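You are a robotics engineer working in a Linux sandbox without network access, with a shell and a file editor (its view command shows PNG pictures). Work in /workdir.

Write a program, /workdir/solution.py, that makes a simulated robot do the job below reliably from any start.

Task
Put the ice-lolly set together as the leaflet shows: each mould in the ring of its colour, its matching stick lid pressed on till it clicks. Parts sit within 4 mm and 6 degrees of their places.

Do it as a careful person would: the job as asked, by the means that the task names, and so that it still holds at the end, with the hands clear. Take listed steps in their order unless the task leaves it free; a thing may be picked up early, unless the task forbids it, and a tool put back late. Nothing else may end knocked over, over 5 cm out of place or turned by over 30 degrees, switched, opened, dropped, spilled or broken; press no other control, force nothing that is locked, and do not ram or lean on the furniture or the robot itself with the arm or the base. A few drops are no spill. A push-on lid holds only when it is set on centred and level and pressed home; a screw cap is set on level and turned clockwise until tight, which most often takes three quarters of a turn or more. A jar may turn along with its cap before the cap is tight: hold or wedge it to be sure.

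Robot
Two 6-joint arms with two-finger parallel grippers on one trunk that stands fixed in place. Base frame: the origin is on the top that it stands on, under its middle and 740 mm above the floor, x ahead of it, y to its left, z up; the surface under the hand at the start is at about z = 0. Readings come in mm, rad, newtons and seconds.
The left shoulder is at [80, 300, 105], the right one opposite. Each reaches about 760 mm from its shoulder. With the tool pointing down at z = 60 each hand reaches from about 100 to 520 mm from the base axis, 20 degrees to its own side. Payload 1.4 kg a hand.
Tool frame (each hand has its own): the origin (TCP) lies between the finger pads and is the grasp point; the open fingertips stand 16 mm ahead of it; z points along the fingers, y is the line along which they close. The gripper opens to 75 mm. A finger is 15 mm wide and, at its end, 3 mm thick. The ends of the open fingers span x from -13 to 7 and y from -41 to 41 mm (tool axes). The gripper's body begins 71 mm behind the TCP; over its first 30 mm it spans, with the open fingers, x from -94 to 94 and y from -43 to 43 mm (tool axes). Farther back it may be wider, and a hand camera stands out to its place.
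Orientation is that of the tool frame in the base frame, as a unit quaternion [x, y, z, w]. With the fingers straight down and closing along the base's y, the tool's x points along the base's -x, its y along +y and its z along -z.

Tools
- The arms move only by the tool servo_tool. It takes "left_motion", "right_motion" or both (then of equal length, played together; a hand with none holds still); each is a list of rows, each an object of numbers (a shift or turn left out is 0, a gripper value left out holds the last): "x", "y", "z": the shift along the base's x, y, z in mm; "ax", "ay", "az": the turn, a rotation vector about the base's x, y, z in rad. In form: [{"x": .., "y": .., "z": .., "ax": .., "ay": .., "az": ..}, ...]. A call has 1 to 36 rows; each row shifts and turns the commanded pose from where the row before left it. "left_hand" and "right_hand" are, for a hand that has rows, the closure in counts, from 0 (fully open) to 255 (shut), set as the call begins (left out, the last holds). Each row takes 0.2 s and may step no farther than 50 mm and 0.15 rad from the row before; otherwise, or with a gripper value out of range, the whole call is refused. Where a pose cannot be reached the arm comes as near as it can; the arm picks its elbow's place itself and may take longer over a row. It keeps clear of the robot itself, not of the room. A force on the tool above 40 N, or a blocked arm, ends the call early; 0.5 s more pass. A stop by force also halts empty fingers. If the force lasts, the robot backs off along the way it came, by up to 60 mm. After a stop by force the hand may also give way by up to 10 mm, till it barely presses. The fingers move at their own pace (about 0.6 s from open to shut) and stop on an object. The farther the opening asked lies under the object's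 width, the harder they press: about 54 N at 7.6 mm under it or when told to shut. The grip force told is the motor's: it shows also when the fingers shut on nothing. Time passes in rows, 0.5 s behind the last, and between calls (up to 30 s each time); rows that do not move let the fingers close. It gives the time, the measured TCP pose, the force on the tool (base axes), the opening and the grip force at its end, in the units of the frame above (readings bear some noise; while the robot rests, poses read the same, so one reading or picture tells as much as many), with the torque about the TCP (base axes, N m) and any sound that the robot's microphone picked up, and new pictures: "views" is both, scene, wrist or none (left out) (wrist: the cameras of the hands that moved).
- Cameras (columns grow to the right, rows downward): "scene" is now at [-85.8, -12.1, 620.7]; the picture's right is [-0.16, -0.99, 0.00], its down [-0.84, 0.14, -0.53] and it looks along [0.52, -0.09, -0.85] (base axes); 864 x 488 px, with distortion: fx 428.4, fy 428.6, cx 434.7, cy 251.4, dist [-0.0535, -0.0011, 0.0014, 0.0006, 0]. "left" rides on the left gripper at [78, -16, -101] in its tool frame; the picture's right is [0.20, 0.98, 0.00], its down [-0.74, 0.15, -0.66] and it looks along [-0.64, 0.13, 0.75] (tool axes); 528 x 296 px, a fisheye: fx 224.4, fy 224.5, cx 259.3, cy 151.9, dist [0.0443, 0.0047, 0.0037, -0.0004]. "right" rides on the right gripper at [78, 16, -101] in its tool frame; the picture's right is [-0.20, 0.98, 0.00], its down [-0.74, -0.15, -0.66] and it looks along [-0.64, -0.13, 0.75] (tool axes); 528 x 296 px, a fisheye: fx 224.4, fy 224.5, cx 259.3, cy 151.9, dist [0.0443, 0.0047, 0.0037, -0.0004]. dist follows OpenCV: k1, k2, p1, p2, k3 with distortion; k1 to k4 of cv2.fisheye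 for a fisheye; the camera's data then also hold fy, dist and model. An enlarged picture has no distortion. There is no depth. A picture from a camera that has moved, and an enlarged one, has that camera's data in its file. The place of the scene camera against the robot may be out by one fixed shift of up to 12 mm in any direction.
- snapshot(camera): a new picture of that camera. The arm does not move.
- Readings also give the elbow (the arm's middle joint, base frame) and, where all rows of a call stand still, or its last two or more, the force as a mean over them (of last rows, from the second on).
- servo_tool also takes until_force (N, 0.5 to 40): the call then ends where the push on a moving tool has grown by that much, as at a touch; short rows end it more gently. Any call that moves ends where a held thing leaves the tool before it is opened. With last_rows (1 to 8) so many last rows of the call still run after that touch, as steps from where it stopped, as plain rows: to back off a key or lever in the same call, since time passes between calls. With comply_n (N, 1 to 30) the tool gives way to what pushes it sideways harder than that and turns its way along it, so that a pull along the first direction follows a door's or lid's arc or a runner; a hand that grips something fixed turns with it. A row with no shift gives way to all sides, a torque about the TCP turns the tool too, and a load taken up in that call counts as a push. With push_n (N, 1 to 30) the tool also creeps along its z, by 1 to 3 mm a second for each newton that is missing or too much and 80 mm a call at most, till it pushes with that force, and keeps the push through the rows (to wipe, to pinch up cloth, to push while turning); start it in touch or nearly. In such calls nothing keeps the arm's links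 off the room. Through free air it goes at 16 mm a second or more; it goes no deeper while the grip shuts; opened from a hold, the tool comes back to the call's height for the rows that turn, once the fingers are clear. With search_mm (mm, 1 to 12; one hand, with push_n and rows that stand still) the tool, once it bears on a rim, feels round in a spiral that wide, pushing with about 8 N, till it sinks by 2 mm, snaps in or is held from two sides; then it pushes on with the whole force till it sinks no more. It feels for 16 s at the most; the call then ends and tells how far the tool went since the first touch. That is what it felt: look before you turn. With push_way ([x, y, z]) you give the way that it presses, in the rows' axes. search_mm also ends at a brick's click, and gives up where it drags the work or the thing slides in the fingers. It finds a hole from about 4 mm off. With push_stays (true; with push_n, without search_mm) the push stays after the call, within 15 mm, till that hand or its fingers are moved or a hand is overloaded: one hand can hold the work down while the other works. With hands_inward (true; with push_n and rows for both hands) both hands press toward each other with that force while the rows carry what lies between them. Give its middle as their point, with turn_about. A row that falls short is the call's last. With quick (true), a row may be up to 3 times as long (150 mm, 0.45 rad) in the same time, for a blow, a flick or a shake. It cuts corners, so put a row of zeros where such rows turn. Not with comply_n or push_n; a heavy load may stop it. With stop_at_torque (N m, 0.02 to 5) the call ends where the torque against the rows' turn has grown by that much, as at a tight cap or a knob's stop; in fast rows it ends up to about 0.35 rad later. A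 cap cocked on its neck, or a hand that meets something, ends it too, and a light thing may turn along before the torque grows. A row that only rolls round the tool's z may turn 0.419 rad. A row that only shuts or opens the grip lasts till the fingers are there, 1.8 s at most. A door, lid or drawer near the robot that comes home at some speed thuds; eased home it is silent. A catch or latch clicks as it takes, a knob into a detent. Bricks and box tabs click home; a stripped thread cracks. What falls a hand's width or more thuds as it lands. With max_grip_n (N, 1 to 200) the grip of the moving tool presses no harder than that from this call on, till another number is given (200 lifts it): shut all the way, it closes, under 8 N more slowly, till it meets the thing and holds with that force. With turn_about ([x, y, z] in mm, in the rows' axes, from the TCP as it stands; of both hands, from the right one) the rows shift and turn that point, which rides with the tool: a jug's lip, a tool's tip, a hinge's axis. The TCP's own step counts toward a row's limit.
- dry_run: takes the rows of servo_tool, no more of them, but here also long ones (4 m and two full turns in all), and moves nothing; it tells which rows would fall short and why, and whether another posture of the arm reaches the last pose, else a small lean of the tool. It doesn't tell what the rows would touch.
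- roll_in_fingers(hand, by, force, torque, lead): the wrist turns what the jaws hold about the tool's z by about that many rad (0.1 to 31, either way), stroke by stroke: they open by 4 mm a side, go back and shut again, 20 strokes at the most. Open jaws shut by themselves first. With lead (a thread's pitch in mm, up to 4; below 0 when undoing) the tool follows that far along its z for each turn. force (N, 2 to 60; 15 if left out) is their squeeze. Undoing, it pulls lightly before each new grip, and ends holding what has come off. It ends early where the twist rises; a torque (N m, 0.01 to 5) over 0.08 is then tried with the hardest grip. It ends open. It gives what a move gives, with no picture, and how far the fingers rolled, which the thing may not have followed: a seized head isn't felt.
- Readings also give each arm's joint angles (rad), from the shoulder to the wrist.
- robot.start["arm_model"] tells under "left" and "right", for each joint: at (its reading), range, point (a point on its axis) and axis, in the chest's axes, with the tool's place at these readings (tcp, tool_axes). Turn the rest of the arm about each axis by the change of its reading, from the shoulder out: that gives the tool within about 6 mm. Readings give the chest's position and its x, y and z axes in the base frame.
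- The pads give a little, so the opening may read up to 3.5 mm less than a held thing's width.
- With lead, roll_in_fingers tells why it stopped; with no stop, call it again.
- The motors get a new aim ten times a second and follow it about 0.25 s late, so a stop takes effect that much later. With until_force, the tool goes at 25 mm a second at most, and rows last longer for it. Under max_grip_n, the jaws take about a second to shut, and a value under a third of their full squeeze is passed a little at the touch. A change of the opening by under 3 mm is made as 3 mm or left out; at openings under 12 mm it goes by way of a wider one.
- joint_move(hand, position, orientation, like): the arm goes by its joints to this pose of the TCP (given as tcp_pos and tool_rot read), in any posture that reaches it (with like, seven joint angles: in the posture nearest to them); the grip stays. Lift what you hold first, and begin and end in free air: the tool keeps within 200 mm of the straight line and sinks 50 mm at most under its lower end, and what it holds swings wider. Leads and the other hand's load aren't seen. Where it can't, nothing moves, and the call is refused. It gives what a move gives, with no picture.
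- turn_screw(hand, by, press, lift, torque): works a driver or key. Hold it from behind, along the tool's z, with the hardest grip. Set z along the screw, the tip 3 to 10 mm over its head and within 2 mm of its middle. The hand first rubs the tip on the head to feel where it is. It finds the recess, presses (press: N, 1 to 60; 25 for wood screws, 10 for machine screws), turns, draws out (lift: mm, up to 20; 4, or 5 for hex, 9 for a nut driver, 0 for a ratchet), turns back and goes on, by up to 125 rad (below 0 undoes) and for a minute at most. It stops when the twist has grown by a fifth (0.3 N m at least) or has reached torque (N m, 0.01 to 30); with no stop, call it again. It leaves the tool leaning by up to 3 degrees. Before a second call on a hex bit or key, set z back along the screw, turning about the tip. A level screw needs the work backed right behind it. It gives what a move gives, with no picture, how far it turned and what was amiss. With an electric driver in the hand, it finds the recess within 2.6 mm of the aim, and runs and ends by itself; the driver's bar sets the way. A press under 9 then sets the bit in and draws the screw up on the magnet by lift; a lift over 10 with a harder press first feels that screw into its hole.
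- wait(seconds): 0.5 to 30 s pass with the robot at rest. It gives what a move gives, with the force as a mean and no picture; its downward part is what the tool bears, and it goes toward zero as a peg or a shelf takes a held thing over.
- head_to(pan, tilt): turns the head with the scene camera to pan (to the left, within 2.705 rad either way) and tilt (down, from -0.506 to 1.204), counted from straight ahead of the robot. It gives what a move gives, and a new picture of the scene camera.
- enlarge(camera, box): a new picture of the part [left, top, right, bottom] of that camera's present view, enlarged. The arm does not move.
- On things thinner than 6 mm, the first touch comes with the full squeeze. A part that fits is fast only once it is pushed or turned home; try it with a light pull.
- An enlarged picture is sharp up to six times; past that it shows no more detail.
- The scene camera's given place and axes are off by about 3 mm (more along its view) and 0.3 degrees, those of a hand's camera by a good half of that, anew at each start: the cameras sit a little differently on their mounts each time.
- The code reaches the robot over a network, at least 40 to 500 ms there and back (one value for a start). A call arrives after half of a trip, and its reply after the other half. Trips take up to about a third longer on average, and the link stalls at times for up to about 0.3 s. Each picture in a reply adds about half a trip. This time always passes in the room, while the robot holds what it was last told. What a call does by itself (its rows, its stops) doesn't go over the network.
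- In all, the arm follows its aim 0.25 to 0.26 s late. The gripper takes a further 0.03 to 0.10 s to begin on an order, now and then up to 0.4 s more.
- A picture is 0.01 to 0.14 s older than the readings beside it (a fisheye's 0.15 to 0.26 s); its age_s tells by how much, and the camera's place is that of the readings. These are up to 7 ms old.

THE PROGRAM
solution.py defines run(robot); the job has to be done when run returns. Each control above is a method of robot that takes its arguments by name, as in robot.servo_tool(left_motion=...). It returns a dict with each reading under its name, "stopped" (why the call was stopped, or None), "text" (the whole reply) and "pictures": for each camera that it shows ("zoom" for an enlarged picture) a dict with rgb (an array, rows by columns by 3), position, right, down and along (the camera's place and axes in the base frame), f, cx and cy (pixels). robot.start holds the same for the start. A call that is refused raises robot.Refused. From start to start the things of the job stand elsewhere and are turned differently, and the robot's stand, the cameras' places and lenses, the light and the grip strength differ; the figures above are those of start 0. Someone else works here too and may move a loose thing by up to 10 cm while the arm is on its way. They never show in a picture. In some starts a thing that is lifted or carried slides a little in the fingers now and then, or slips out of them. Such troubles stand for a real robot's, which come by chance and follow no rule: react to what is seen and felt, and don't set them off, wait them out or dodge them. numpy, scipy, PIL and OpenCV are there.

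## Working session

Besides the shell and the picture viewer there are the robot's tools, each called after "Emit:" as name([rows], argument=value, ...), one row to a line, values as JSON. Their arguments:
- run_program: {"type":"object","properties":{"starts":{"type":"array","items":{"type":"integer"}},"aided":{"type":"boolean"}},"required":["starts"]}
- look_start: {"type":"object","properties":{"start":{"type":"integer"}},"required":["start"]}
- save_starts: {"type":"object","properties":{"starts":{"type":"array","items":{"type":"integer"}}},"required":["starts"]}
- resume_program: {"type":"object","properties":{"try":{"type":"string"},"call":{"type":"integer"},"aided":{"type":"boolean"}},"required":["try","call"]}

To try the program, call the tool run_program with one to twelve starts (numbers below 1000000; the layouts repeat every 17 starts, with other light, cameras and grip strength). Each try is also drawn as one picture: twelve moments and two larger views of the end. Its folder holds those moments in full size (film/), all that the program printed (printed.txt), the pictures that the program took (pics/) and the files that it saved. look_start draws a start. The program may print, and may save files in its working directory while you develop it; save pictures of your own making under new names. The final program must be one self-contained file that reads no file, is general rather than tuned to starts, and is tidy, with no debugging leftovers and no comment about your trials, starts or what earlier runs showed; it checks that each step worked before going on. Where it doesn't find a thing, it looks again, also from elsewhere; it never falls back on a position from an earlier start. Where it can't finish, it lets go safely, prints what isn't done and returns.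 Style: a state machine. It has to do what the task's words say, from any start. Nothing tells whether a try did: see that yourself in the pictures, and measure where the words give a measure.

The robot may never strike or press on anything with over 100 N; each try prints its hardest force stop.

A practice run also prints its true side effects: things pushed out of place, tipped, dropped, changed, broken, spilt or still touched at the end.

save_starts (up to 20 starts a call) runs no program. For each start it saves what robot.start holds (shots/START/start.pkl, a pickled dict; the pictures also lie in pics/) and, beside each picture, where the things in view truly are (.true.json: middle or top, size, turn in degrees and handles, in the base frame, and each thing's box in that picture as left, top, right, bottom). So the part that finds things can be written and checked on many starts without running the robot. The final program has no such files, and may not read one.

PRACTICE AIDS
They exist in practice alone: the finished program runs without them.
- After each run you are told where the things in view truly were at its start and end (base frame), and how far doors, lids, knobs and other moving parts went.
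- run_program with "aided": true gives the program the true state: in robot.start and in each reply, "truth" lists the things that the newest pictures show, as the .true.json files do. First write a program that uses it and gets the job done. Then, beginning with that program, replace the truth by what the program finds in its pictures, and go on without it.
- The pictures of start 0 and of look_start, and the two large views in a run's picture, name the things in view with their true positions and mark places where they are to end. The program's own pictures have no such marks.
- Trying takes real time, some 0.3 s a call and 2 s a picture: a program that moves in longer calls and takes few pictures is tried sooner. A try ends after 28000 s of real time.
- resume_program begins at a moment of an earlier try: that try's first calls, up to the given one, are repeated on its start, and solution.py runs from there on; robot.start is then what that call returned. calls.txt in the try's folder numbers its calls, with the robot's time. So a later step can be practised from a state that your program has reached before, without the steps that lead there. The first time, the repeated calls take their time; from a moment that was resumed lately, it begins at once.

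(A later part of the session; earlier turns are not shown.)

```bash
cd /workdir && ls && wc -l src/*.py && cat build.sh && cat dev.py
```

```text
__pycache__
build.sh
cal1.pkl
cal1.py
cal2.py
cal3.py
cal4.pkl
cal4.py
cams.pkl
core.py
dev.py
dv.py
e1.py
ed.py
exp.py
lg.sh
lt.sh
mont.py
pics
runs
shots
solution.py
src
start0
sv.py
t1.py
t_dbg.py
t_edge.py
t_furn.py
t_list.py
t_look.py
t_park.py
t_parts.py
t_plan.py
tau.py
tq.py
v
   175 src/p1_geometry.py
   221 src/p2_shapes.py
   262 src/p3_vision.py
   361 src/p4_finding.py
   240 src/p5_arm.py
   334 src/p6_planning.py
   542 src/p7_job.py
  2135 total
#!/bin/bash
cd /workdir; cat src/p?_*.py > core.py
"""Development wrapper: logs calls, states and fits to files in the run's folder."""
import sys, pickle, time, traceback, json, glob, os, copyreg
sys.path.insert(0,'/workdir')
import core
from core import *
from dv import overlay, undump
np.set_printoptions(precision=1,suppress=True,linewidth=200)
cv2.setNumThreads(1)
LOG=open('log.txt','w'); TRACK=open('track.txt','w')
def log(*a): print(*a,file=LOG,flush=True)
class Proxy:
    def __init__(s,robot,n=0): s.r=robot; s.start=robot.start; s.Refused=robot.Refused; s.n=n; s.truth={}; s.note(robot.start); s.t=0
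    def note(s,rep):
        t=rep.get('truth') or []
        for o in (t['things'] if isinstance(t,dict) else t): s.truth[o['name']]=o
    def __getattr__(s,name):
        f=getattr(s.r,name)
        def call(**k):
            s.n+=1; rep=f(**k); s.note(rep)
            if name=='enlarge' and k['camera'] in HANDS:
                a=JOB.arms[HANDS.index(k['camera'])]; d=rep['pictures']['zoom']['position']-(forward(a.hand,a.q)@a.mount)[:3,3]
                if norm(d)>0.6: log('   #drift',d)
            if name=='servo_tool':
                s.t=rep['time']
                extra=[l for l in rep['text'].split('\n') if l and not l.startswith(('left_','right_','time','chest','head','truth')) and 'allow a turn' not in l]
                h='left' if 'left_motion' in k else 'right'; a=JOB.arms[HANDS.index(h)]
                q=joints_from_reading(h,rep[h+'_joint angles']); T=forward(h,q); qc=inverse(h,a.aim)[0]
                opts={x:v for x,v in k.items() if not x.endswith('motion')}
                who=sys._getframe(3).f_code.co_name; G=stepped(a.aim,-a.lead)
                print(json.dumps([h,who,JOB.hold is not None,a.q.tolist(),qc.tolist(),q.tolist(),rep[h+'_ft_force'],rep[h+'_torque']]),file=TRACK,flush=True)
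                log(f"   #{s.n} t{rep['time']} {h[0]} {who} {len(k[h+'_motion'])} {opts or ''} off",T[:3,3]-G[:3,3],f"{np.degrees(apart(T,G)[1]):.1f}d F",rep[h+'_ft_force'],'gap',rep[h+'_finger_gap'],*(['T',rep[h+'_torque'],[(o['centre'],o['tilt']) for n,o in s.truth.items() if n.startswith(JOB.part.colour)]] if who=='push' else []),*(['**',rep['stopped'],extra] if extra or rep['stopped'] else []))
            return rep
        return call
JOB=None; FITS=[0]
def tname(t): return {'plate':'white rack plate','stand':'steel lolly stand'}.get(t.kind) or f"{t.colour} {'lolly mould' if t.kind=='mould' else 'stick lid'}"
def brief(t): return f"{t.name} {t.middle()} t{np.degrees(np.arccos(np.clip(t.T[2,2],-1,1))):.0f}{'' if t.sure else ' unsure'}"
_assess=Job.assess; CASES=open('cases.pkl','wb')
_fit=core.fit_thing
def fit_thing_kept(*a,**k):
    f=_fit(*a,**k); fit_thing_kept.last=(a[0],f); return f
core.fit_thing=fit_thing_kept
def assess(self,thing,view,slack,reach=12.0):
    T,merit=_assess(self,thing,view,slack,reach); shown,f=fit_thing_kept.last
    k=1
    while sys._getframe(k).f_code.co_name in('measured','locate'): k+=1
    who=sys._getframe(k).f_code.co_name; o=self.robot.truth.get(tname(thing))
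    pickle.dump(dict(call=self.robot.n,who=who,T=view.T,white=self.white if view.size[0]>600 else self.arm.white,thing=(thing.kind,thing.T,thing.colour),slack=slack,reach=reach,clicked=set(self.clicked),
        things=[(t.kind,t.T,t.colour,t.seated) for t in self.things if t is not thing],truth=o,tool=self.arm.tool()),CASES); CASES.flush()
    if who=='measure_hold':
        HOLDS_.append((merit*(1.15 if not HOLDS_ else 1),thing.T,shown,f))
        if len(HOLDS_)<4: return T,merit
        k=int(np.argmax([h[0] for h in HOLDS_])); m,_,shown,f=HOLDS_[k]; before=HOLDS_[0][1]; who+=f'[{k}]'; HOLDS_.clear()
    else: m,before=merit,thing.T
    FITS[0]+=1; n=FITS[0]
    turn=angle_between(f.T[:3,2],before[:3,2]) if thing.shape else apart(f.T,before)[1]
    tr=f"| vs truth {(thing.middle(f.T)+(11*EZ if thing.kind=='plate' else 0))-o['centre']} t{o['tilt']}" if o else ''
    log(f"  fit{n} {who} {thing.name} at",f.T[:3,3],f"t{np.degrees(np.arccos(min(1,f.T[2,2]))):.1f} moved",f.T[:3,3]-before[:3,3],f"{np.degrees(turn):.1f}d n={f.count} share={f.share:.2f}{'' if m else ' REJECTED'}",tr)
    cv2.imwrite(f'fit{n:03d}.jpg',overlay(view,[(s,T) for c,s,T in shown.placed(f.T) if c in HUES]),[1,80])
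    return T,merit
Job.assess=assess; HOLDS_=[]
_conf=Sight.confirms
def confirms(self,thing):
    r=_conf(self,thing)
    if not r:
        FITS[0]+=1; log(f'  fit{FITS[0]} NOT CONFIRMED',brief(thing),self.agreement(thing,self.view.mask(thing.colour)) if thing.shape else '')
        cv2.imwrite(f'fit{FITS[0]:03d}.jpg',overlay(self.view,[(s,T) for c,s,T in thing.placed()]),[1,80])
    return r
Sight.confirms=confirms
_fp=Sight.find_parts
def find_parts(self,colour,kinds):
    r=_fp(self,colour,kinds)
    if JOB.robot.n>15:
        for p in r: log('  found',brief(p))
    return r
Sight.find_parts=find_parts
_learn=Arm.learn
def learn(self,view,things,doubt):
    n=len(self.marks); m=_learn(self,view,things,doubt); FITS[0]+=1
    e=self.error
    log(f"  fit{FITS[0]} learn {self.hand} doubt {doubt:.0f} miss {m:.1f} marks +{len(self.marks)-n} q",self.q,'err',np.degrees(e[:6]),e[6:9])
    cv2.imwrite(f'fit{FITS[0]:03d}.jpg',overlay(view,[(s,T) for t in things for c,s,T in t.placed() if c in COLOURS and apply(inv(view.T),T[:3,3])[2]>60],2),[1,70])
    return m
Arm.learn=learn
def slim(cls,drop):
    def make(o): return (object.__new__,(cls,),{k:v for k,v in vars(o).items() if k not in drop})
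    return make
class Pk(pickle.Pickler):
    dispatch_table={**copyreg.dispatch_table,View:slim(View,('image','hsv','masks','edges')),Planner:slim(Planner,('grips',))}
    def persistent_id(s,o): return 'robot' if isinstance(o,Proxy) else None
def dump(job,f): Pk(open(f,'wb')).dump(job)
def wrap_state(name):
    f=getattr(Job,name)
    def g(self):
        t=time.process_time(); log(f"> {name} {self.part.name if self.part and name not in ('choose','check','survey') else ''} call {self.robot.n}")
        if name in SAVE_AT: dump(self,f'state_{self.robot.n}_{name}.pkl')
        try: r=f(self)
        except Exception as e: log('!!',name,repr(e)); dump(self,f'trouble_{self.robot.n}.pkl'); raise
        if name=='choose' and r and r.__name__=='reach':
            take,put=self.take,self.put; G=inv(take.part_T)@take.tool
            log(f"  PLAN {brief(self.part)} {take.arm.hand} w{take.width} lean {np.degrees(np.arctan2(np.hypot(G[0,2],G[1,2]),-G[2,2]))*np.sign(-G[2,0]):.0f} at",G[:3,3],'to','SEAT' if self.to_seat else put.part_T[:3,3],f"t{np.degrees(np.arccos(min(1,put.part_T[2,2]))):.0f} ways",*[np.round(w).astype(int).tolist() for w in (take.empty,take.loaded,put.loaded,put.empty)],f'cpu {time.process_time()-t:.1f}')
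            COUNT['carries']+=1
        if name=='verify': log('  VERIFIED' if self.part.seated else '  rests',brief(self.part))
        if STOP and STOP(self,name): return None
        return r
    g.__name__=name; setattr(Job,name,g)
SAVE_AT=('choose','seat_lid','press','recover','seat_plate'); STOP=None; COUNT={'carries':0}
STATES=[n for n in 'begin check survey calibrate inspect search choose reach grasp carry lay_down seat_plate seat_mould seat_lid press straighten release verify recover unload finish give_up rake drag'.split() if hasattr(Job,n)]
for n in STATES: wrap_state(n)
def run(robot,resume=None,state=None):
    global JOB
    t=time.time()
    if resume:
        _,n,name=os.path.basename(resume)[:-4].split('_',2); P=Proxy(robot,int(n)); JOB=undump('/workdir/runs/'+resume,P)
        JOB.planner.grips=Planner(JOB.arms,JOB.things).grips
        for thing in JOB.things: thing.shape=SHAPES.get(thing.kind); thing.members=Thing(thing.kind,thing.T,thing.colour).members
    else: P=Proxy(robot); JOB=Job(P); name='begin'
    import builtins
    core.print=lambda *a: log('PRINT',*a)
    try: JOB.run(getattr(JOB,state or name))
    except Exception: log(traceback.format_exc()); print(traceback.format_exc()[-500:])
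    print(f'calls {P.n} undone {len(JOB.undone())} carries {COUNT["carries"]} troubles {JOB.troubles} real {time.time()-t:.0f}s cpu {time.process_time():.0f}s')
```

```bash
cd /workdir && cat src/p1_geometry.py src/p2_shapes.py src/p3_vision.py
```

```text
from itertools import combinations, islice, product

import cv2
import numpy as np
from scipy.optimize import least_squares
from scipy.sparse.csgraph import dijkstra
from scipy.spatial.transform import Rotation

# ---------------------------------------------------------------------------
# Rigid transforms (4 x 4 matrices, mm and rad)
# ---------------------------------------------------------------------------

EX, EY, EZ = np.eye(3)
rad = np.radians


def unit(v):
    v = np.asarray(v, float)
    return v / (np.linalg.norm(v, axis=-1, keepdims=True) + 1e-12)


def norm(v):
    return np.linalg.norm(v, axis=-1)


def wrap(angle):
    return (angle + np.pi) % (2 * np.pi) - np.pi


def angle_between(a, b):
    return float(np.arccos(np.clip(unit(a) @ unit(b), -1, 1)))


def rotvec(T):
    return Rotation.from_matrix(T[..., :3, :3]).as_rotvec()


def pose(position=(0, 0, 0), turn=(0, 0, 0)):
    T = np.eye(4)
    T[:3, :3] = cv2.Rodrigues(np.asarray(turn, float))[0]
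    T[:3, 3] = position
    return T


def spin(axis, angle):
    """Turns about one coordinate axis (0, 1 or 2), for any array of angles."""
    angle = np.asarray(angle, float)
    T = np.tile(np.eye(4), angle.shape + (1, 1))
    i, j = (axis + 1) % 3, (axis + 2) % 3
    T[..., i, i] = T[..., j, j] = np.cos(angle)
    T[..., j, i] = np.sin(angle)
    T[..., i, j] = -np.sin(angle)
    return T


def inv(T):
    out = np.array(T, float)
    out[..., :3, :3] = np.swapaxes(T[..., :3, :3], -1, -2)
    out[..., :3, 3] = -np.einsum("...ij,...j->...i", out[..., :3, :3], T[..., :3, 3])
    return out


def apply(T, points):
    return np.asarray(points, float) @ np.swapaxes(T[..., :3, :3], -1, -2) + (
        T[..., None, :3, 3] if T.ndim > 2 else T[:3, 3])


def shifted(T, shift):
    out = np.array(T, float)
    out[..., :3, 3] += shift
    return out


def turned(T, turn, about):
    """T turned by a rotation vector about a fixed point."""
    return pose(about, turn) @ pose(-np.asarray(about, float)) @ T


def turn_from_to(a, b):
    return unit(np.cross(a, b)) * angle_between(a, b)


def flat_pose(x, y, z, yaw):
    return pose((x, y, z), (0, 0, yaw))


def yaw_of(T):
    return float(np.arctan2(T[1, 0], T[0, 0]))


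def axial_pose(origin, axis):
    """Pose of a round part: z along its axis, y level."""
    tilt, yaw = np.arccos(np.clip(unit(axis)[2], -1, 1)), np.arctan2(axis[1], axis[0])
    return shifted(spin(2, yaw) @ spin(1, tilt), origin)


def blend(A, B, shares):
    """Poses on the straight way from A to B."""
    shares = np.asarray(shares, float)[:, None]
    out = np.tile(np.eye(4), (len(shares), 1, 1))
    out[:, :3, :3] = Rotation.from_rotvec(shares * rotvec(B @ inv(A))).as_matrix() @ A[:3, :3]
    out[:, :3, 3] = A[:3, 3] + shares * (B[:3, 3] - A[:3, 3])
    return out


def step_between(A, B):
    """The shift and the turn that lead from one pose to another."""
    return np.r_[B[:3, 3] - A[:3, 3], rotvec(B @ inv(A))]


def stepped(T, step):
    return shifted(turned(T, step[3:], T[:3, 3]), step[:3])


def apart(A, B):
    """Distance and angle between two poses."""
    return tuple(norm(step_between(A, B).reshape(2, 3)).tolist())


# ---------------------------------------------------------------------------
# Arm kinematics. Joints are counted as for the right arm: base, shoulder,
# elbow, wrist pitch, wrist yaw (0 = straight), roll.
# ---------------------------------------------------------------------------

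HANDS = ("left", "right")
ARM_BASE = {"left": np.array([60.0, 300.0, 0.0]), "right": np.array([60.0, -300.0, 0.0])}
SHOULDER = np.array([20.0, 0.0, 105.1])
UPPER_ARM = 264.0
FOREARM = np.array([-60.0, 0.0, 245.0])
WRIST = 73.6
TOOL = np.array([44.0, 0.0, 166.7])
JOINT_LOW = np.array([-2.58, -1.535, 0.035, -1.535, -1.535, -2.059])
JOINT_HIGH = np.array([2.58, 2.059, 3.054, 1.535, 1.535, 2.059])


def joints_from_reading(hand, reading):
    mirror = 1.0 if hand == "right" else -1.0
    a = np.asarray(reading, float)
    return np.array([mirror * a[0], a[1], a[3], a[4], mirror * (a[5] - np.pi / 2), mirror * a[6]])


def link_frames(hand, q):
    """Frames at the six joints and at the TCP."""
    q = np.asarray(q, float)
    frames = [shifted(spin(2, q[..., 0]), ARM_BASE[hand])]
    steps = ((SHOULDER, 1), (UPPER_ARM * EZ, 1), (FOREARM, 1), (WRIST * EZ, 0), (0 * EZ, 2))
    for k, (offset, axis) in enumerate(steps):
        frames.append(frames[-1] @ shifted(spin(axis, q[..., k + 1]), offset))
    frames.append(frames[-1] @ pose(TOOL))
    return frames


def forward(hand, q):
    return link_frames(hand, q)[-1]


def inverse(hand, T):
    """Joint angles for tool poses, and how far (about rad) the arm is from being stretched or folded."""
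    R = T[..., :3, :3]
    w = T[..., :3, 3] - R @ TOOL - ARM_BASE[hand]
    base = np.arctan2(w[..., 1], w[..., 0])
    M = spin(2, -base)[..., :3, :3] @ R
    pitch = (np.arctan2(M[..., 0, 2], M[..., 2, 2]) + 0.5) % (2 * np.pi) - 0.5
    yaw = -np.arcsin(np.clip(M[..., 1, 2], -1, 1))
    roll = np.arctan2(M[..., 1, 0], M[..., 1, 1])
    out = np.hypot(w[..., 0], w[..., 1])
    r = out - SHOULDER[0] - WRIST * np.sin(pitch)
    z = w[..., 2] - SHOULDER[2] - WRIST * np.cos(pitch)
    span, fore = np.hypot(r, z) + 1e-9, norm(FOREARM)
    bend = np.arccos(np.clip((span ** 2 - UPPER_ARM ** 2 - fore ** 2) / (2 * UPPER_ARM * fore), -1, 1))
    shoulder = np.arctan2(r, z) - np.arctan2(fore * np.sin(bend), UPPER_ARM + fore * np.cos(bend))
    elbow = bend - np.arctan2(FOREARM[0], FOREARM[2])
    q = np.stack([base, shoulder, elbow, pitch - shoulder - elbow, yaw, roll], -1)
    stretch = np.where(bend > 0, bend - 0.3, (UPPER_ARM + fore - span) / 200 - 0.3)
    return q, np.minimum(stretch / 2, (out - 90) / 200)


# ---------------------------------------------------------------------------
# Shapes. Each tells its distance from points, its distance from rays and the
# corners of its convex pieces.
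# ---------------------------------------------------------------------------

COARSE_TURNS = np.linspace(0, np.pi, 19)
FINE_TURNS = np.linspace(-1, 1, 11) * np.pi / 22


class Round:
    """A union of convex pieces about the z axis, each a list of circles (height, radius) from the top down."""

    def __init__(self, *pieces):
        self.pieces = [np.array(piece, float) for piece in pieces]
        self.height, self.radius = np.vstack(self.pieces).T
        sizes = [len(piece) for piece in pieces]
        self.first = np.cumsum([0] + sizes[:-1])
        self.piece_of = np.repeat(np.arange(len(sizes)), sizes)
        self.solid = min(sizes) > 1

    def corners(self, T, count=32):
        a = np.linspace(0, 2 * np.pi, count, endpoint=False)
        return [apply(T, np.stack([np.outer(p[:, 1], np.cos(a)), np.outer(p[:, 1], np.sin(a)),
                                   np.outer(p[:, 0], 1 + 0 * a)], -1).reshape(-1, 3)) for p in self.pieces]

    def lowest(self, T):
        """The lowest point of the shape at a pose."""
        down = unit(T[2, 2] * T[:3, 2] - EZ) * (abs(T[2, 2]) < 0.99999)
        points = T[:3, 3] + self.height[:, None] * T[:3, 2] + self.radius[:, None] * down
        return points[points[:, 2].argmin()]

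    def skin(self, spacing):
        """Points spread over the surface."""
        points = []
        for piece in self.pieces:
            for z in np.linspace(piece[0, 0], piece[-1, 0], 2 + int((piece[0, 0] - piece[-1, 0]) / spacing)):
                r = np.interp(-z, -piece[:, 0], piece[:, 1])
                a = np.linspace(0, 2 * np.pi, 3 + int(2 * np.pi * r / spacing), endpoint=False)
                points.append(np.c_[r * np.cos(a), r * np.sin(a), z + 0 * a])
        return np.vstack(points)

    def distance(self, points):
        r, z = np.hypot(points[..., 0], points[..., 1]), points[..., 2]
        out = []
        for piece in self.pieces:
            side = r - np.interp(-z, -piece[:, 0], piece[:, 1])
            end = np.maximum(z - piece[0, 0], piece[-1, 0] - z)
            out.append(np.hypot(np.maximum(side, 0), np.maximum(end, 0)) + np.minimum(np.maximum(side, end), 0))
        return np.min(out, 0)

    def ray_gap(self, T, outline):
        """For each ray: its signed distance from the silhouette, the normal and the nearest point."""
        o, d, axis, origin = outline.origin, outline.ray, T[:3, 2], T[:3, 3]
        rows = np.arange(len(d))
        cosine = d @ axis
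        sine = np.sqrt(np.maximum(1 - cosine ** 2, 1e-12))
        e1 = (axis - cosine[:, None] * d) / sine[:, None]
        u = np.sum((o - origin) * e1, 1)
        across = o - origin - u[:, None] * e1 - np.sum((o - origin) * d, 1)[:, None] * d
        v, e2 = norm(across), unit(across)

        def gaps(turns):
            c, s = np.cos(turns), np.sin(turns)
            reach = ((sine[:, None] * c)[..., None] * self.height
                     + np.hypot(cosine[:, None] * c, s)[..., None] * self.radius)
            return (u[:, None] * c + v[:, None] * s)[..., None] - reach

        coarse = np.minimum.reduceat(gaps(COARSE_TURNS[None]), self.first, axis=2)
        piece = coarse.max(1).argmin(1)
        turns = COARSE_TURNS[coarse[rows, :, piece].argmax(1)][:, None] + FINE_TURNS
        fine = np.where((self.piece_of == piece[:, None])[:, None], gaps(turns), np.inf)
        best = fine.min(2).argmax(1)
        circle = fine[rows, best].argmin(1)
        turn = turns[rows, best][:, None]
        normal = np.cos(turn) * e1 + np.sin(turn) * e2
        on_rim = (origin + self.height[circle, None] * axis
                  + self.radius[circle, None] * unit(normal - (normal @ axis)[:, None] * axis))
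        side = np.cross(axis, normal)
        slant = np.sum(d * side, 1)
        depth = (np.sum((origin - o) * side, 1) * slant + 0.02 * np.sum((on_rim - o) * d, 1)) / (slant ** 2 + 0.02)
        return fine[rows, best, circle], normal, o + depth[:, None] * d


class Box:
    """A box between two corners, with holes (x, y, radius) along z."""

    solid = True

    def __init__(self, low, high, holes=()):
        self.low, self.high, self.holes = np.array(low, float), np.array(high, float), holes
        self.middle, self.half = (self.low + self.high) / 2, (self.high - self.low) / 2

    def corners(self, T, count=None):
        return [apply(T, list(product(*zip(self.low, self.high))))]

    def skin(self, spacing):
        points = np.array(list(product(*(np.linspace(a, b, 2 + int((b - a) / spacing))
                                         for a, b in zip(self.low, self.high)))))
        return points[self.distance(points) < 0.1]

    def distance(self, points):
        beyond = np.abs(points - self.middle) - self.half
        out = norm(np.maximum(beyond, 0)) + np.minimum(beyond.max(-1), 0)
        for x, y, radius in self.holes:
            out = np.maximum(out, radius - np.hypot(points[..., 0] - x, points[..., 1] - y))
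        return out

    def ray_gap(self, T, outline):
        o, d = apply(inv(T), outline.origin) - self.middle, outline.ray @ T[:3, :3]
        rows = np.arange(len(d))
        normals = unit(np.cross(d[:, None], np.eye(3)))
        normals *= np.sign(np.sum(normals * o[:, None], -1, keepdims=True))
        gaps = np.sum(normals * o[:, None], -1) - np.abs(normals) @ self.half
        edge = gaps.argmax(1)
        normal, flat = normals[rows, edge], d * (1 - np.eye(3)[edge])
        depth = np.sum((np.sign(normal) * self.half - o) * flat, 1) / (np.sum(flat * flat, 1) + 1e-9)
        return gaps[rows, edge], normal @ T[:3, :3].T, outline.origin + depth[:, None] * outline.ray

    def ray_hit(self, T, origin, rays):
        """How far each ray runs until it meets the box."""
        o, d = apply(inv(T), origin), rays @ T[:3, :3] + 1e-9
        a, b = (self.low - o) / d, (self.high - o) / d
        enter, leave = np.minimum(a, b).max(-1), np.maximum(a, b).min(-1)
        return np.where((enter < leave) & (enter > 0), enter, np.inf)


# ---------------------------------------------------------------------------
# The things on the table, each a list of members (colour, shape, pose).
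# A mould's origin is the middle of its mouth and a lid's the middle of its
# disc's underside, so the two agree on a closed mould. The plate's origin is
# the middle of its upper face; its large hole and the stand's thick pin are at +x.
# ---------------------------------------------------------------------------

HERE = np.eye(4)
MOULD = Round([(0, 21), (-14, 21)], [(-14, 18), (-57, 18), (-85, 11.5)])
LID = Round([(36, 4), (34.8, 6.8), (32, 8), (4, 8)], [(4, 20.5), (3, 21.5), (0, 21.5)],
            [(0, 15.5), (-6, 15.5), (-8, 13.5)], [(-8, 4), (-49, 4), (-52, 1.5)])
SHAPES = {"mould": MOULD, "lid": LID, "closed mould": Round(*LID.pieces[:2], *MOULD.pieces)}
KINDS = ("mould", "lid")
RINGS = {"yellow": (64, 46), "orange": (0, 46), "red": (-64, 46),
         "purple": (64, -46), "blue": (0, -46), "green": (-64, -46)}
COLOURS = tuple(RINGS)
PIN_X, PIN_TOP, PLATE_TOP, MOULD_TOP = 104.0, 68.0, 56.0, 97.0
PIN_RADII = (4.0, 7.0)
LID_HOLES = [(x, y, 15) for x in (47, 122) for y in (-80, 0, 80)]
BOARD_TOP, LID_RACK_TOP = 8.0, 64.0


def board_with_rack(near, far, top, holes):
    boxes = [Box((-155, -140, 0), (155, 140, 8)), Box((near, -120, top - 6), (far, 120, top), holes),
             Box((near, -120, 8), (far, -114, top)), Box((near, 114, 8), (far, 120, top))]
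    return [("teal", box, HERE) for box in boxes]


MODELS = {
    "plate": [(None, Box((-118, -76, -6), (118, 76, 0), [xy + (19,) for xy in RINGS.values()]), HERE),
              (None, Box((-26, -4, 0), (26, 4, 28)), HERE)]
    + [(colour, Round([(0, 27)]), pose(xy + (0,))) for colour, xy in RINGS.items()],
    "stand": [("steel", Box((-120, -78, 4), (120, 78, 12)), HERE)]
    + [(None, Round([(50, 11), (12, 11)], [(PIN_TOP, r), (50, r)]), pose((x, 0, 0)))
       for x, r in zip((-PIN_X, PIN_X), PIN_RADII)],
    "mould rack": board_with_rack(-80, 75, 44, [(x, y, 19) for x in (-45, 40) for y in (-80, 0, 80)]),
    "lid rack": board_with_rack(17.5, 152, LID_RACK_TOP, LID_HOLES),
    "leaflet": [(None, Box((0, -211, 0), (6, 211, 299)), spin(1, rad(30)))],
    "basket": [(None, Box((-155, -76, 0), (155, 76, 92)), HERE), (None, Box((-140, -60, 0), (140, 76, 138)), HERE)],
    "table": [(None, Box((-850, 0, -50), (0, 1220, 0)), HERE), (None, Box((0, -50, 0), (50, 1220, 900)), HERE),
              (None, Box((-1400, -50, 0), (0, 0, 900)), HERE)],
    "robot": [(None, Round([(40, 56), (0, 56)], [(560, 34), (40, 34)]), pose((7, 0, 0)))]
    + [(None, Box((-36, -101, 0), (36, 101, 4)), pose(base)) for base in ARM_BASE.values()],
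}


class Thing:
    def __init__(self, kind, T, colour=None):
        self.kind, self.colour, self.T = kind, colour, T
        self.name = f"{colour} {kind}" if colour else kind
        self.shape = SHAPES.get(kind)
        self.members = [(colour, self.shape, HERE)] if self.shape else MODELS[kind]
        self.sure = True        # its pose has been measured
        self.seated = False     # it is in its place in the set
        self.cleared = False    # it can still be taken once the set is built

    def placed(self, T=None):
        T = self.T if T is None else T
        return [(colour, shape, T @ local) for colour, shape, local in self.members]

    def skin(self, spacing=9.0):
        return np.vstack([apply(local, shape.skin(spacing)) for _, shape, local in self.members if shape.solid])

    def middle(self, T=None):
        height = (self.shape.height.min() + self.shape.height.max()) / 2 if self.shape else 0.0
        return apply(self.T if T is None else T, height * EZ)


class Obstacles:
    """Solid members that spheres have to keep clear of."""

    def __init__(self, members):
        self.solids = []
        for _, shape, T in members:
            if shape.solid:
                corners = np.vstack(shape.corners(T, 12))
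                self.solids.append((shape, inv(T), corners.min(0) - 1, corners.max(0) + 1))

    def clearance(self, centres, radii, enough):
        """The least gap of each set of spheres (the last but one axis), counted up to enough."""
        points = centres.reshape(-1, 3)
        radii = np.broadcast_to(radii, centres.shape[:-1]).ravel()
        gap = np.full(len(points), float(enough))
        if len(points):
            low, high = (points.T - radii - enough).copy(), (points.T + radii + enough).copy()
            least, most = low.min(1), high.max(1)
            for shape, to_local, a, b in self.solids:
                if np.all(least < b) and np.all(most > a):
                    near = np.flatnonzero((low[2] < b[2]) & (low[1] < b[1]) & (high[1] > a[1])
                                          & (low[0] < b[0]) & (high[0] > a[0]))
                    if len(near):
                        gap[near] = np.minimum(gap[near], shape.distance(apply(to_local, points[near])) - radii[near])
        return gap.reshape(centres.shape[:-1]).min(-1)


# ---------------------------------------------------------------------------
# Pictures
# ---------------------------------------------------------------------------

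# Lowest and highest hue and least saturation, after white balance.
HUES = {"red": (-14, 11, 0.45), "orange": (14, 34, 0.58), "yellow": (37, 64, 0.48),
        "green": (85, 142, 0.36), "blue": (207, 234, 0.42), "purple": (250, 300, 0.36),
        "teal": (150, 206, 0.13)}

# Shading makes a coloured edge look this many pixels too far in.
EDGE_SHADE = 0.25


def white_of(rgb):
    """The colour of the table top, which is the brightest large thing in view."""
    image = cv2.blur(rgb, (5, 5)).reshape(-1, 3).astype(float)
    grey = image.mean(1)
    low, high = np.percentile(grey, [85, 98])
    return np.median(image[(grey >= low) & (grey <= high)], axis=0)


def camera_pose(picture):
    T = np.eye(4)
    u, _, vt = np.linalg.svd(np.stack([picture["right"], picture["down"], picture["along"]], 1))
    T[:3, :3], T[:3, 3] = u @ vt, picture["position"]
    return T


class View:
    """A white-balanced picture with its camera's lens and pose."""

    def __init__(self, picture, white, T):
        self.T = T
        self.image = picture["rgb"].astype(np.float32) / np.float32(white)
        self.size = np.array(self.image.shape[1::-1])
        self.focal = np.array([picture["f"], picture.get("fy", picture["f"])], float)
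        self.centre = np.array([picture["cx"], picture["cy"]], float) - 0.5
        self.model = picture.get("model")
        self.dist = np.asarray(picture.get("dist", ()), float)
        self.hsv = cv2.cvtColor(cv2.GaussianBlur(self.image, (0, 0), 0.9), cv2.COLOR_RGB2HSV)
        self.masks, self.edges = {}, {}

    def project(self, points):
        x, y, z = np.moveaxis(apply(inv(self.T), points), -1, 0)
        k = self.dist
        if self.model == "fisheye":
            r = np.hypot(x, y) + 1e-9
            t = np.minimum(np.arctan2(r, z), 1.7)
            scale = t * (1 + k[0] * t ** 2 + k[1] * t ** 4 + k[2] * t ** 6 + k[3] * t ** 8) / r
            x, y = x * scale, y * scale
        else:
            x, y = x / np.maximum(z, 1.0), y / np.maximum(z, 1.0)
            if self.model:
                r = np.minimum(x * x + y * y, 3.0)
                scale = 1 + k[0] * r + k[1] * r ** 2 + k[4] * r ** 3
                x, y = (x * scale + 2 * k[2] * x * y + k[3] * (r + 2 * x * x),
                        y * scale + k[2] * (r + 2 * y * y) + 2 * k[3] * x * y)
        return np.stack([x, y], -1) * self.focal + self.centre

    def rays(self, pixels):
        xy = (np.asarray(pixels, float).reshape(-1, 2) - self.centre) / self.focal
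        k = self.dist
        if self.model == "fisheye":
            seen = t = norm(xy) + 1e-9
            for _ in range(8):
                t = seen / (1 + k[0] * t ** 2 + k[1] * t ** 4 + k[2] * t ** 6 + k[3] * t ** 8)
            local = np.c_[xy * (np.sin(t) / seen)[:, None], np.cos(t)]
        else:
            if self.model:
                xy = cv2.undistortPoints(xy[:, None], np.eye(3), k)[:, 0]
            local = np.c_[xy, np.ones(len(xy))]
        return unit(local) @ self.T[:3, :3].T

    def on_level(self, pixels, z):
        """Where the pixels' rays meet the level plane at height z."""
        d = self.rays(pixels)
        return self.T[:3, 3] + d * ((z - self.T[2, 3]) / np.minimum(d[:, 2], -0.02))[:, None]

    def shows(self, pixels, border=3):
        inside = np.all((pixels >= border) & (pixels <= self.size - 1 - border), axis=-1)
        if self.model == "fisheye":
            inside &= norm(pixels - self.centre) < 250
        return inside

    def sample(self, image, pixels):
        pixels = np.asarray(pixels, np.float32)
        return cv2.remap(image, pixels[..., 0], pixels[..., 1], cv2.INTER_LINEAR, borderMode=cv2.BORDER_REPLICATE)

    def mask(self, colour):
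        if colour not in self.masks:
            low, high, saturation = HUES[colour]
            h, s, v = np.moveaxis(self.hsv, -1, 0)
            found = ((h - low) % 360 <= high - low) & (s > saturation) & (s * v > 0.03)
            found = cv2.medianBlur(found.astype(np.uint8), 3)
            self.masks[colour] = cv2.morphologyEx(found, cv2.MORPH_CLOSE, np.ones((3, 3), np.uint8))
        return self.masks[colour]

    def silhouette(self, members):
        """A mask of the members' silhouette, cut to its bounds, and the pixel of its first corner."""
        hulls = [np.clip(self.project(corners), -3e3, 6e3) for _, shape, T in members for corners in shape.corners(T, 24)]
        low, high = (np.clip(f(np.vstack(hulls), 0) + d, 0, self.size).astype(int) for f, d in ((np.min, -1), (np.max, 2)))
        image = np.zeros(np.maximum(high - low, 1)[::-1], np.uint8)
        for hull in hulls if np.all(high > low) else ():
            cv2.fillConvexPoly(image, cv2.convexHull(np.round((hull - low) * 8).astype(np.int32)), 1, shift=3)
        return image, low

    def covered(self, members, grow=0):
        """A mask of the whole picture that marks the members and some pixels round them."""
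        image = np.zeros(self.image.shape[:2], np.uint8)
        if members:
            patch, low = self.silhouette(members)
            rows, columns = np.nonzero(patch)
            image[rows + low[1], columns + low[0]] = 1
        return cv2.dilate(image, np.ones((2 * grow + 1,) * 2, np.uint8))

    def outline(self, colour):
        """Rays along the edges of a colour."""
        if colour not in self.edges:
            self.edges[colour] = self.edge(colour)
        return self.grazing(*self.edges[colour])

    def edge(self, colour):
        """Points along the edges of a colour, placed to a fraction of a pixel, their normals, and which border a hole.

        A glossy part pales toward its rim, so the edge is the sharpest step at or a little outside the mask.
        """
        contours, nesting = cv2.findContours(self.mask(colour), cv2.RETR_CCOMP, cv2.CHAIN_APPROX_NONE)
        rows = [np.zeros((0, 6))]
        for k, contour in enumerate(contours):
            c, hole = contour[:, 0].astype(float), nesting[0, k, 3] >= 0
            if len(c) >= (60 if hole else 14):
                along = sum(np.roll(c, -n, 0) - np.roll(c, n, 0) for n in range(1, 5 + len(c) // 150))
                reach = 4 + (colour != "teal") * min(0.04 * np.sqrt(cv2.contourArea(contour)), 12)
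                rows.append(np.c_[c, unit(np.c_[-along[:, 1], along[:, 0]]), np.tile((reach, hole), (len(c), 1))])
        rows = np.vstack(rows)
        rows = rows[self.shows(rows[:, :2])][::8 if colour == "teal" else 2]
        points, normals, reach, inner = rows[:, :2], rows[:, 2:4], rows[:, 4], rows[:, 5] > 0
        if len(rows) == 0:
            return points, normals, inner
        steps = np.arange(-3.5, reach.max() + 0.01, 0.25)
        strip = self.sample(self.image, points[:, None] + np.minimum(steps, reach[:, None])[..., None] * normals[:, None])
        chroma = strip - 0.7 * strip.mean(-1, keepdims=True)
        level = np.einsum("nkc,nc->nk", chroma, unit(chroma[:, 2:7].mean(1) - chroma[:, -7:-2].mean(1)))
        fall = level[:, :-4] - level[:, 4:]
        near_peak = np.abs(steps[2:-2] - steps[2:-2][fall.argmax(1)][:, None]) <= 1.5
        weight = near_peak * np.maximum(fall - 0.5 * fall.max(1, keepdims=True), 0) + 1e-9
        return points + (weight @ steps[2:-2] / weight.sum(1) + EDGE_SHADE)[:, None] * normals, normals, inner

    def grazing(self, points, normals, inner=False):
        rays = outward = np.zeros((0, 3))
        if len(points):
            rays = self.rays(points)
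            outward = self.rays(points + normals) - rays
        return Outline(np.tile(self.T[:3, 3], (len(rays), 1)), rays, unit(outward), norm(outward), np.resize(inner, len(rays)))


class Outline:
    """Rays that graze a thing: origin, direction, outward normal, the angle of one pixel, and if it borders a hole."""

    def __init__(self, *columns):
        self.origin, self.ray, self.outward, self.pixel, self.inner = self.columns = columns

    def __len__(self):
        return len(self.ray)

    def __getitem__(self, index):
        return Outline(*(column[index] for column in self.columns))


# ---------------------------------------------------------------------------
# Fitting shapes to outlines
# ---------------------------------------------------------------------------

def body_gaps(body, T, outlines):
    """ray_gap for a rigid group of (colour, shape, pose) members, with each ray's noise and agreement."""
    out = []
    for colour, outline in outlines.items():
        members = [shape.ray_gap(T @ local, outline) for c, shape, local in body if c == colour and len(outline)]
        if members:
            gap, normal, point = (np.array(x) for x in zip(*members))
            pick = gap.argmin(0), np.arange(len(outline))
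            gap, normal, point = gap[pick], normal[pick], point[pick]
            noise = np.hypot(0.35 * outline.pixel * norm(point - outline.origin), 0.08)
            out.append((gap, normal, point, noise, np.sum(normal * outline.outward, 1)))
    if not out:
        return np.zeros(0), np.zeros((0, 3)), np.zeros((0, 3)), np.zeros(0), np.zeros(0)
    return [np.concatenate(x) for x in zip(*out)]


class Fit:
    """A fitted pose, with the rays that agree with it and its uncertainty (shift, turn)."""

    def __init__(self, T, gap, noise, good, information):
        self.T, self.gap, self.noise, self.good, self.information = T, gap, noise, good, information
        self.count = int(good.sum())
        self.share = self.count / max(len(good), 1)

    def doubt(self):
        return np.sqrt(np.diag(np.linalg.inv(self.information)))


def fit_body(body, T, outlines, slack, scales=(12, 8, 5, 3, 2, 1.2, 0.7, 0.4, 0.3, 0.3)):
    """Moves a body until its silhouette meets the outlines.

    slack is how far it may be expected to move: three shifts of its origin and three turns.
    """
    prior, stiffness = T, np.diag(1 / np.square(slack))
    for scale in scales:
        gap, normal, point, noise, agreement = body_gaps(body, T, outlines)
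        width = np.maximum(scale, 2.5 * noise)
        weight = (agreement > (0.3 if scale > 4 else 0.8)) / (1 + (gap / width) ** 2) ** 2
        weight = weight / np.maximum(2.5 * noise, 0.3 * scale) ** 2
        J = np.c_[normal, np.cross(point - T[:3, 3], normal)]
        information = J.T @ (weight[:, None] * J) + stiffness
        strayed = step_between(prior, T)
        step = np.linalg.solve(information, J.T @ (weight * gap) - stiffness @ strayed)
        T = stepped(T, step * min(1.0, 0.35 / (norm(step[3:]) + 1e-9)))
    gap, _, _, noise, agreement = body_gaps(body, T, outlines)
    return Fit(T, gap, noise, (np.abs(gap) < np.maximum(3 * noise, 0.5)) & (agreement > 0.8), information)


def outlines_near(members, view, reach, rivals=(), floor=-np.inf):
    """The outlines above floor that pass within reach (mm) of members of their colour and are not a rival's."""
    outlines = {}
    for colour in {colour for colour, _, _ in members if colour in HUES}:
        outline = view.outline(colour)
        if len(outline):
            gap, _, point, _, agreement = body_gaps(members, HERE, {colour: outline})
            near = (gap < reach) & (point[:, 2] > floor) & (~outline.inner | (gap > -6) & (agreement > 0.7))
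            for c, shape, T in rivals:
                if c == colour:
                    near &= np.abs(shape.ray_gap(T, outline)[0]) > np.minimum(np.abs(gap), 2.5)
            outlines[colour] = outline[np.flatnonzero(near)[::max(1, near.sum() // 150)]]
    return outlines


def members_of(things, *without):
    return [member for thing in things if thing not in without for member in thing.placed()]


def fit_thing(thing, view, slack, reach=15.0, among=(), floor=-np.inf):
    scales = [scale for scale in (20, 12, 8, 5, 3, 2, 1.2, 0.7, 0.4, 0.3, 0.3) if scale < reach]
    outlines = outlines_near(thing.placed(), view, reach, members_of(among, thing), floor)
    return fit_body(thing.members, thing.T, outlines, slack, scales)


def stitch(tiles):
    """Joins enlarged pictures of one camera pose into one large pinhole picture."""
    f = float(np.median([tile["f"] for tile in tiles]))
    corners = np.array([(np.array(corner) - (t["cx"], t["cy"])) * f / t["f"]
                        for t in tiles for corner in ((0, 0), t["rgb"].shape[1::-1])])
    centre = -corners.min(0)
    size = tuple(int(n) for n in corners.max(0) + centre)
    rgb = np.zeros(size[::-1] + (3,), np.uint8)
    for tile in tiles:
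        scale = f / tile["f"]
        offset = centre - 0.5 - scale * (np.array([tile["cx"], tile["cy"]]) - 0.5)
        M = np.array([[scale, 0, offset[0]], [0, scale, offset[1]]])
        cv2.warpAffine(tile["rgb"], M, size, rgb, cv2.INTER_LINEAR, cv2.BORDER_TRANSPARENT)
    return dict(tiles[0], rgb=rgb, f=f, cx=centre[0], cy=centre[1])
```

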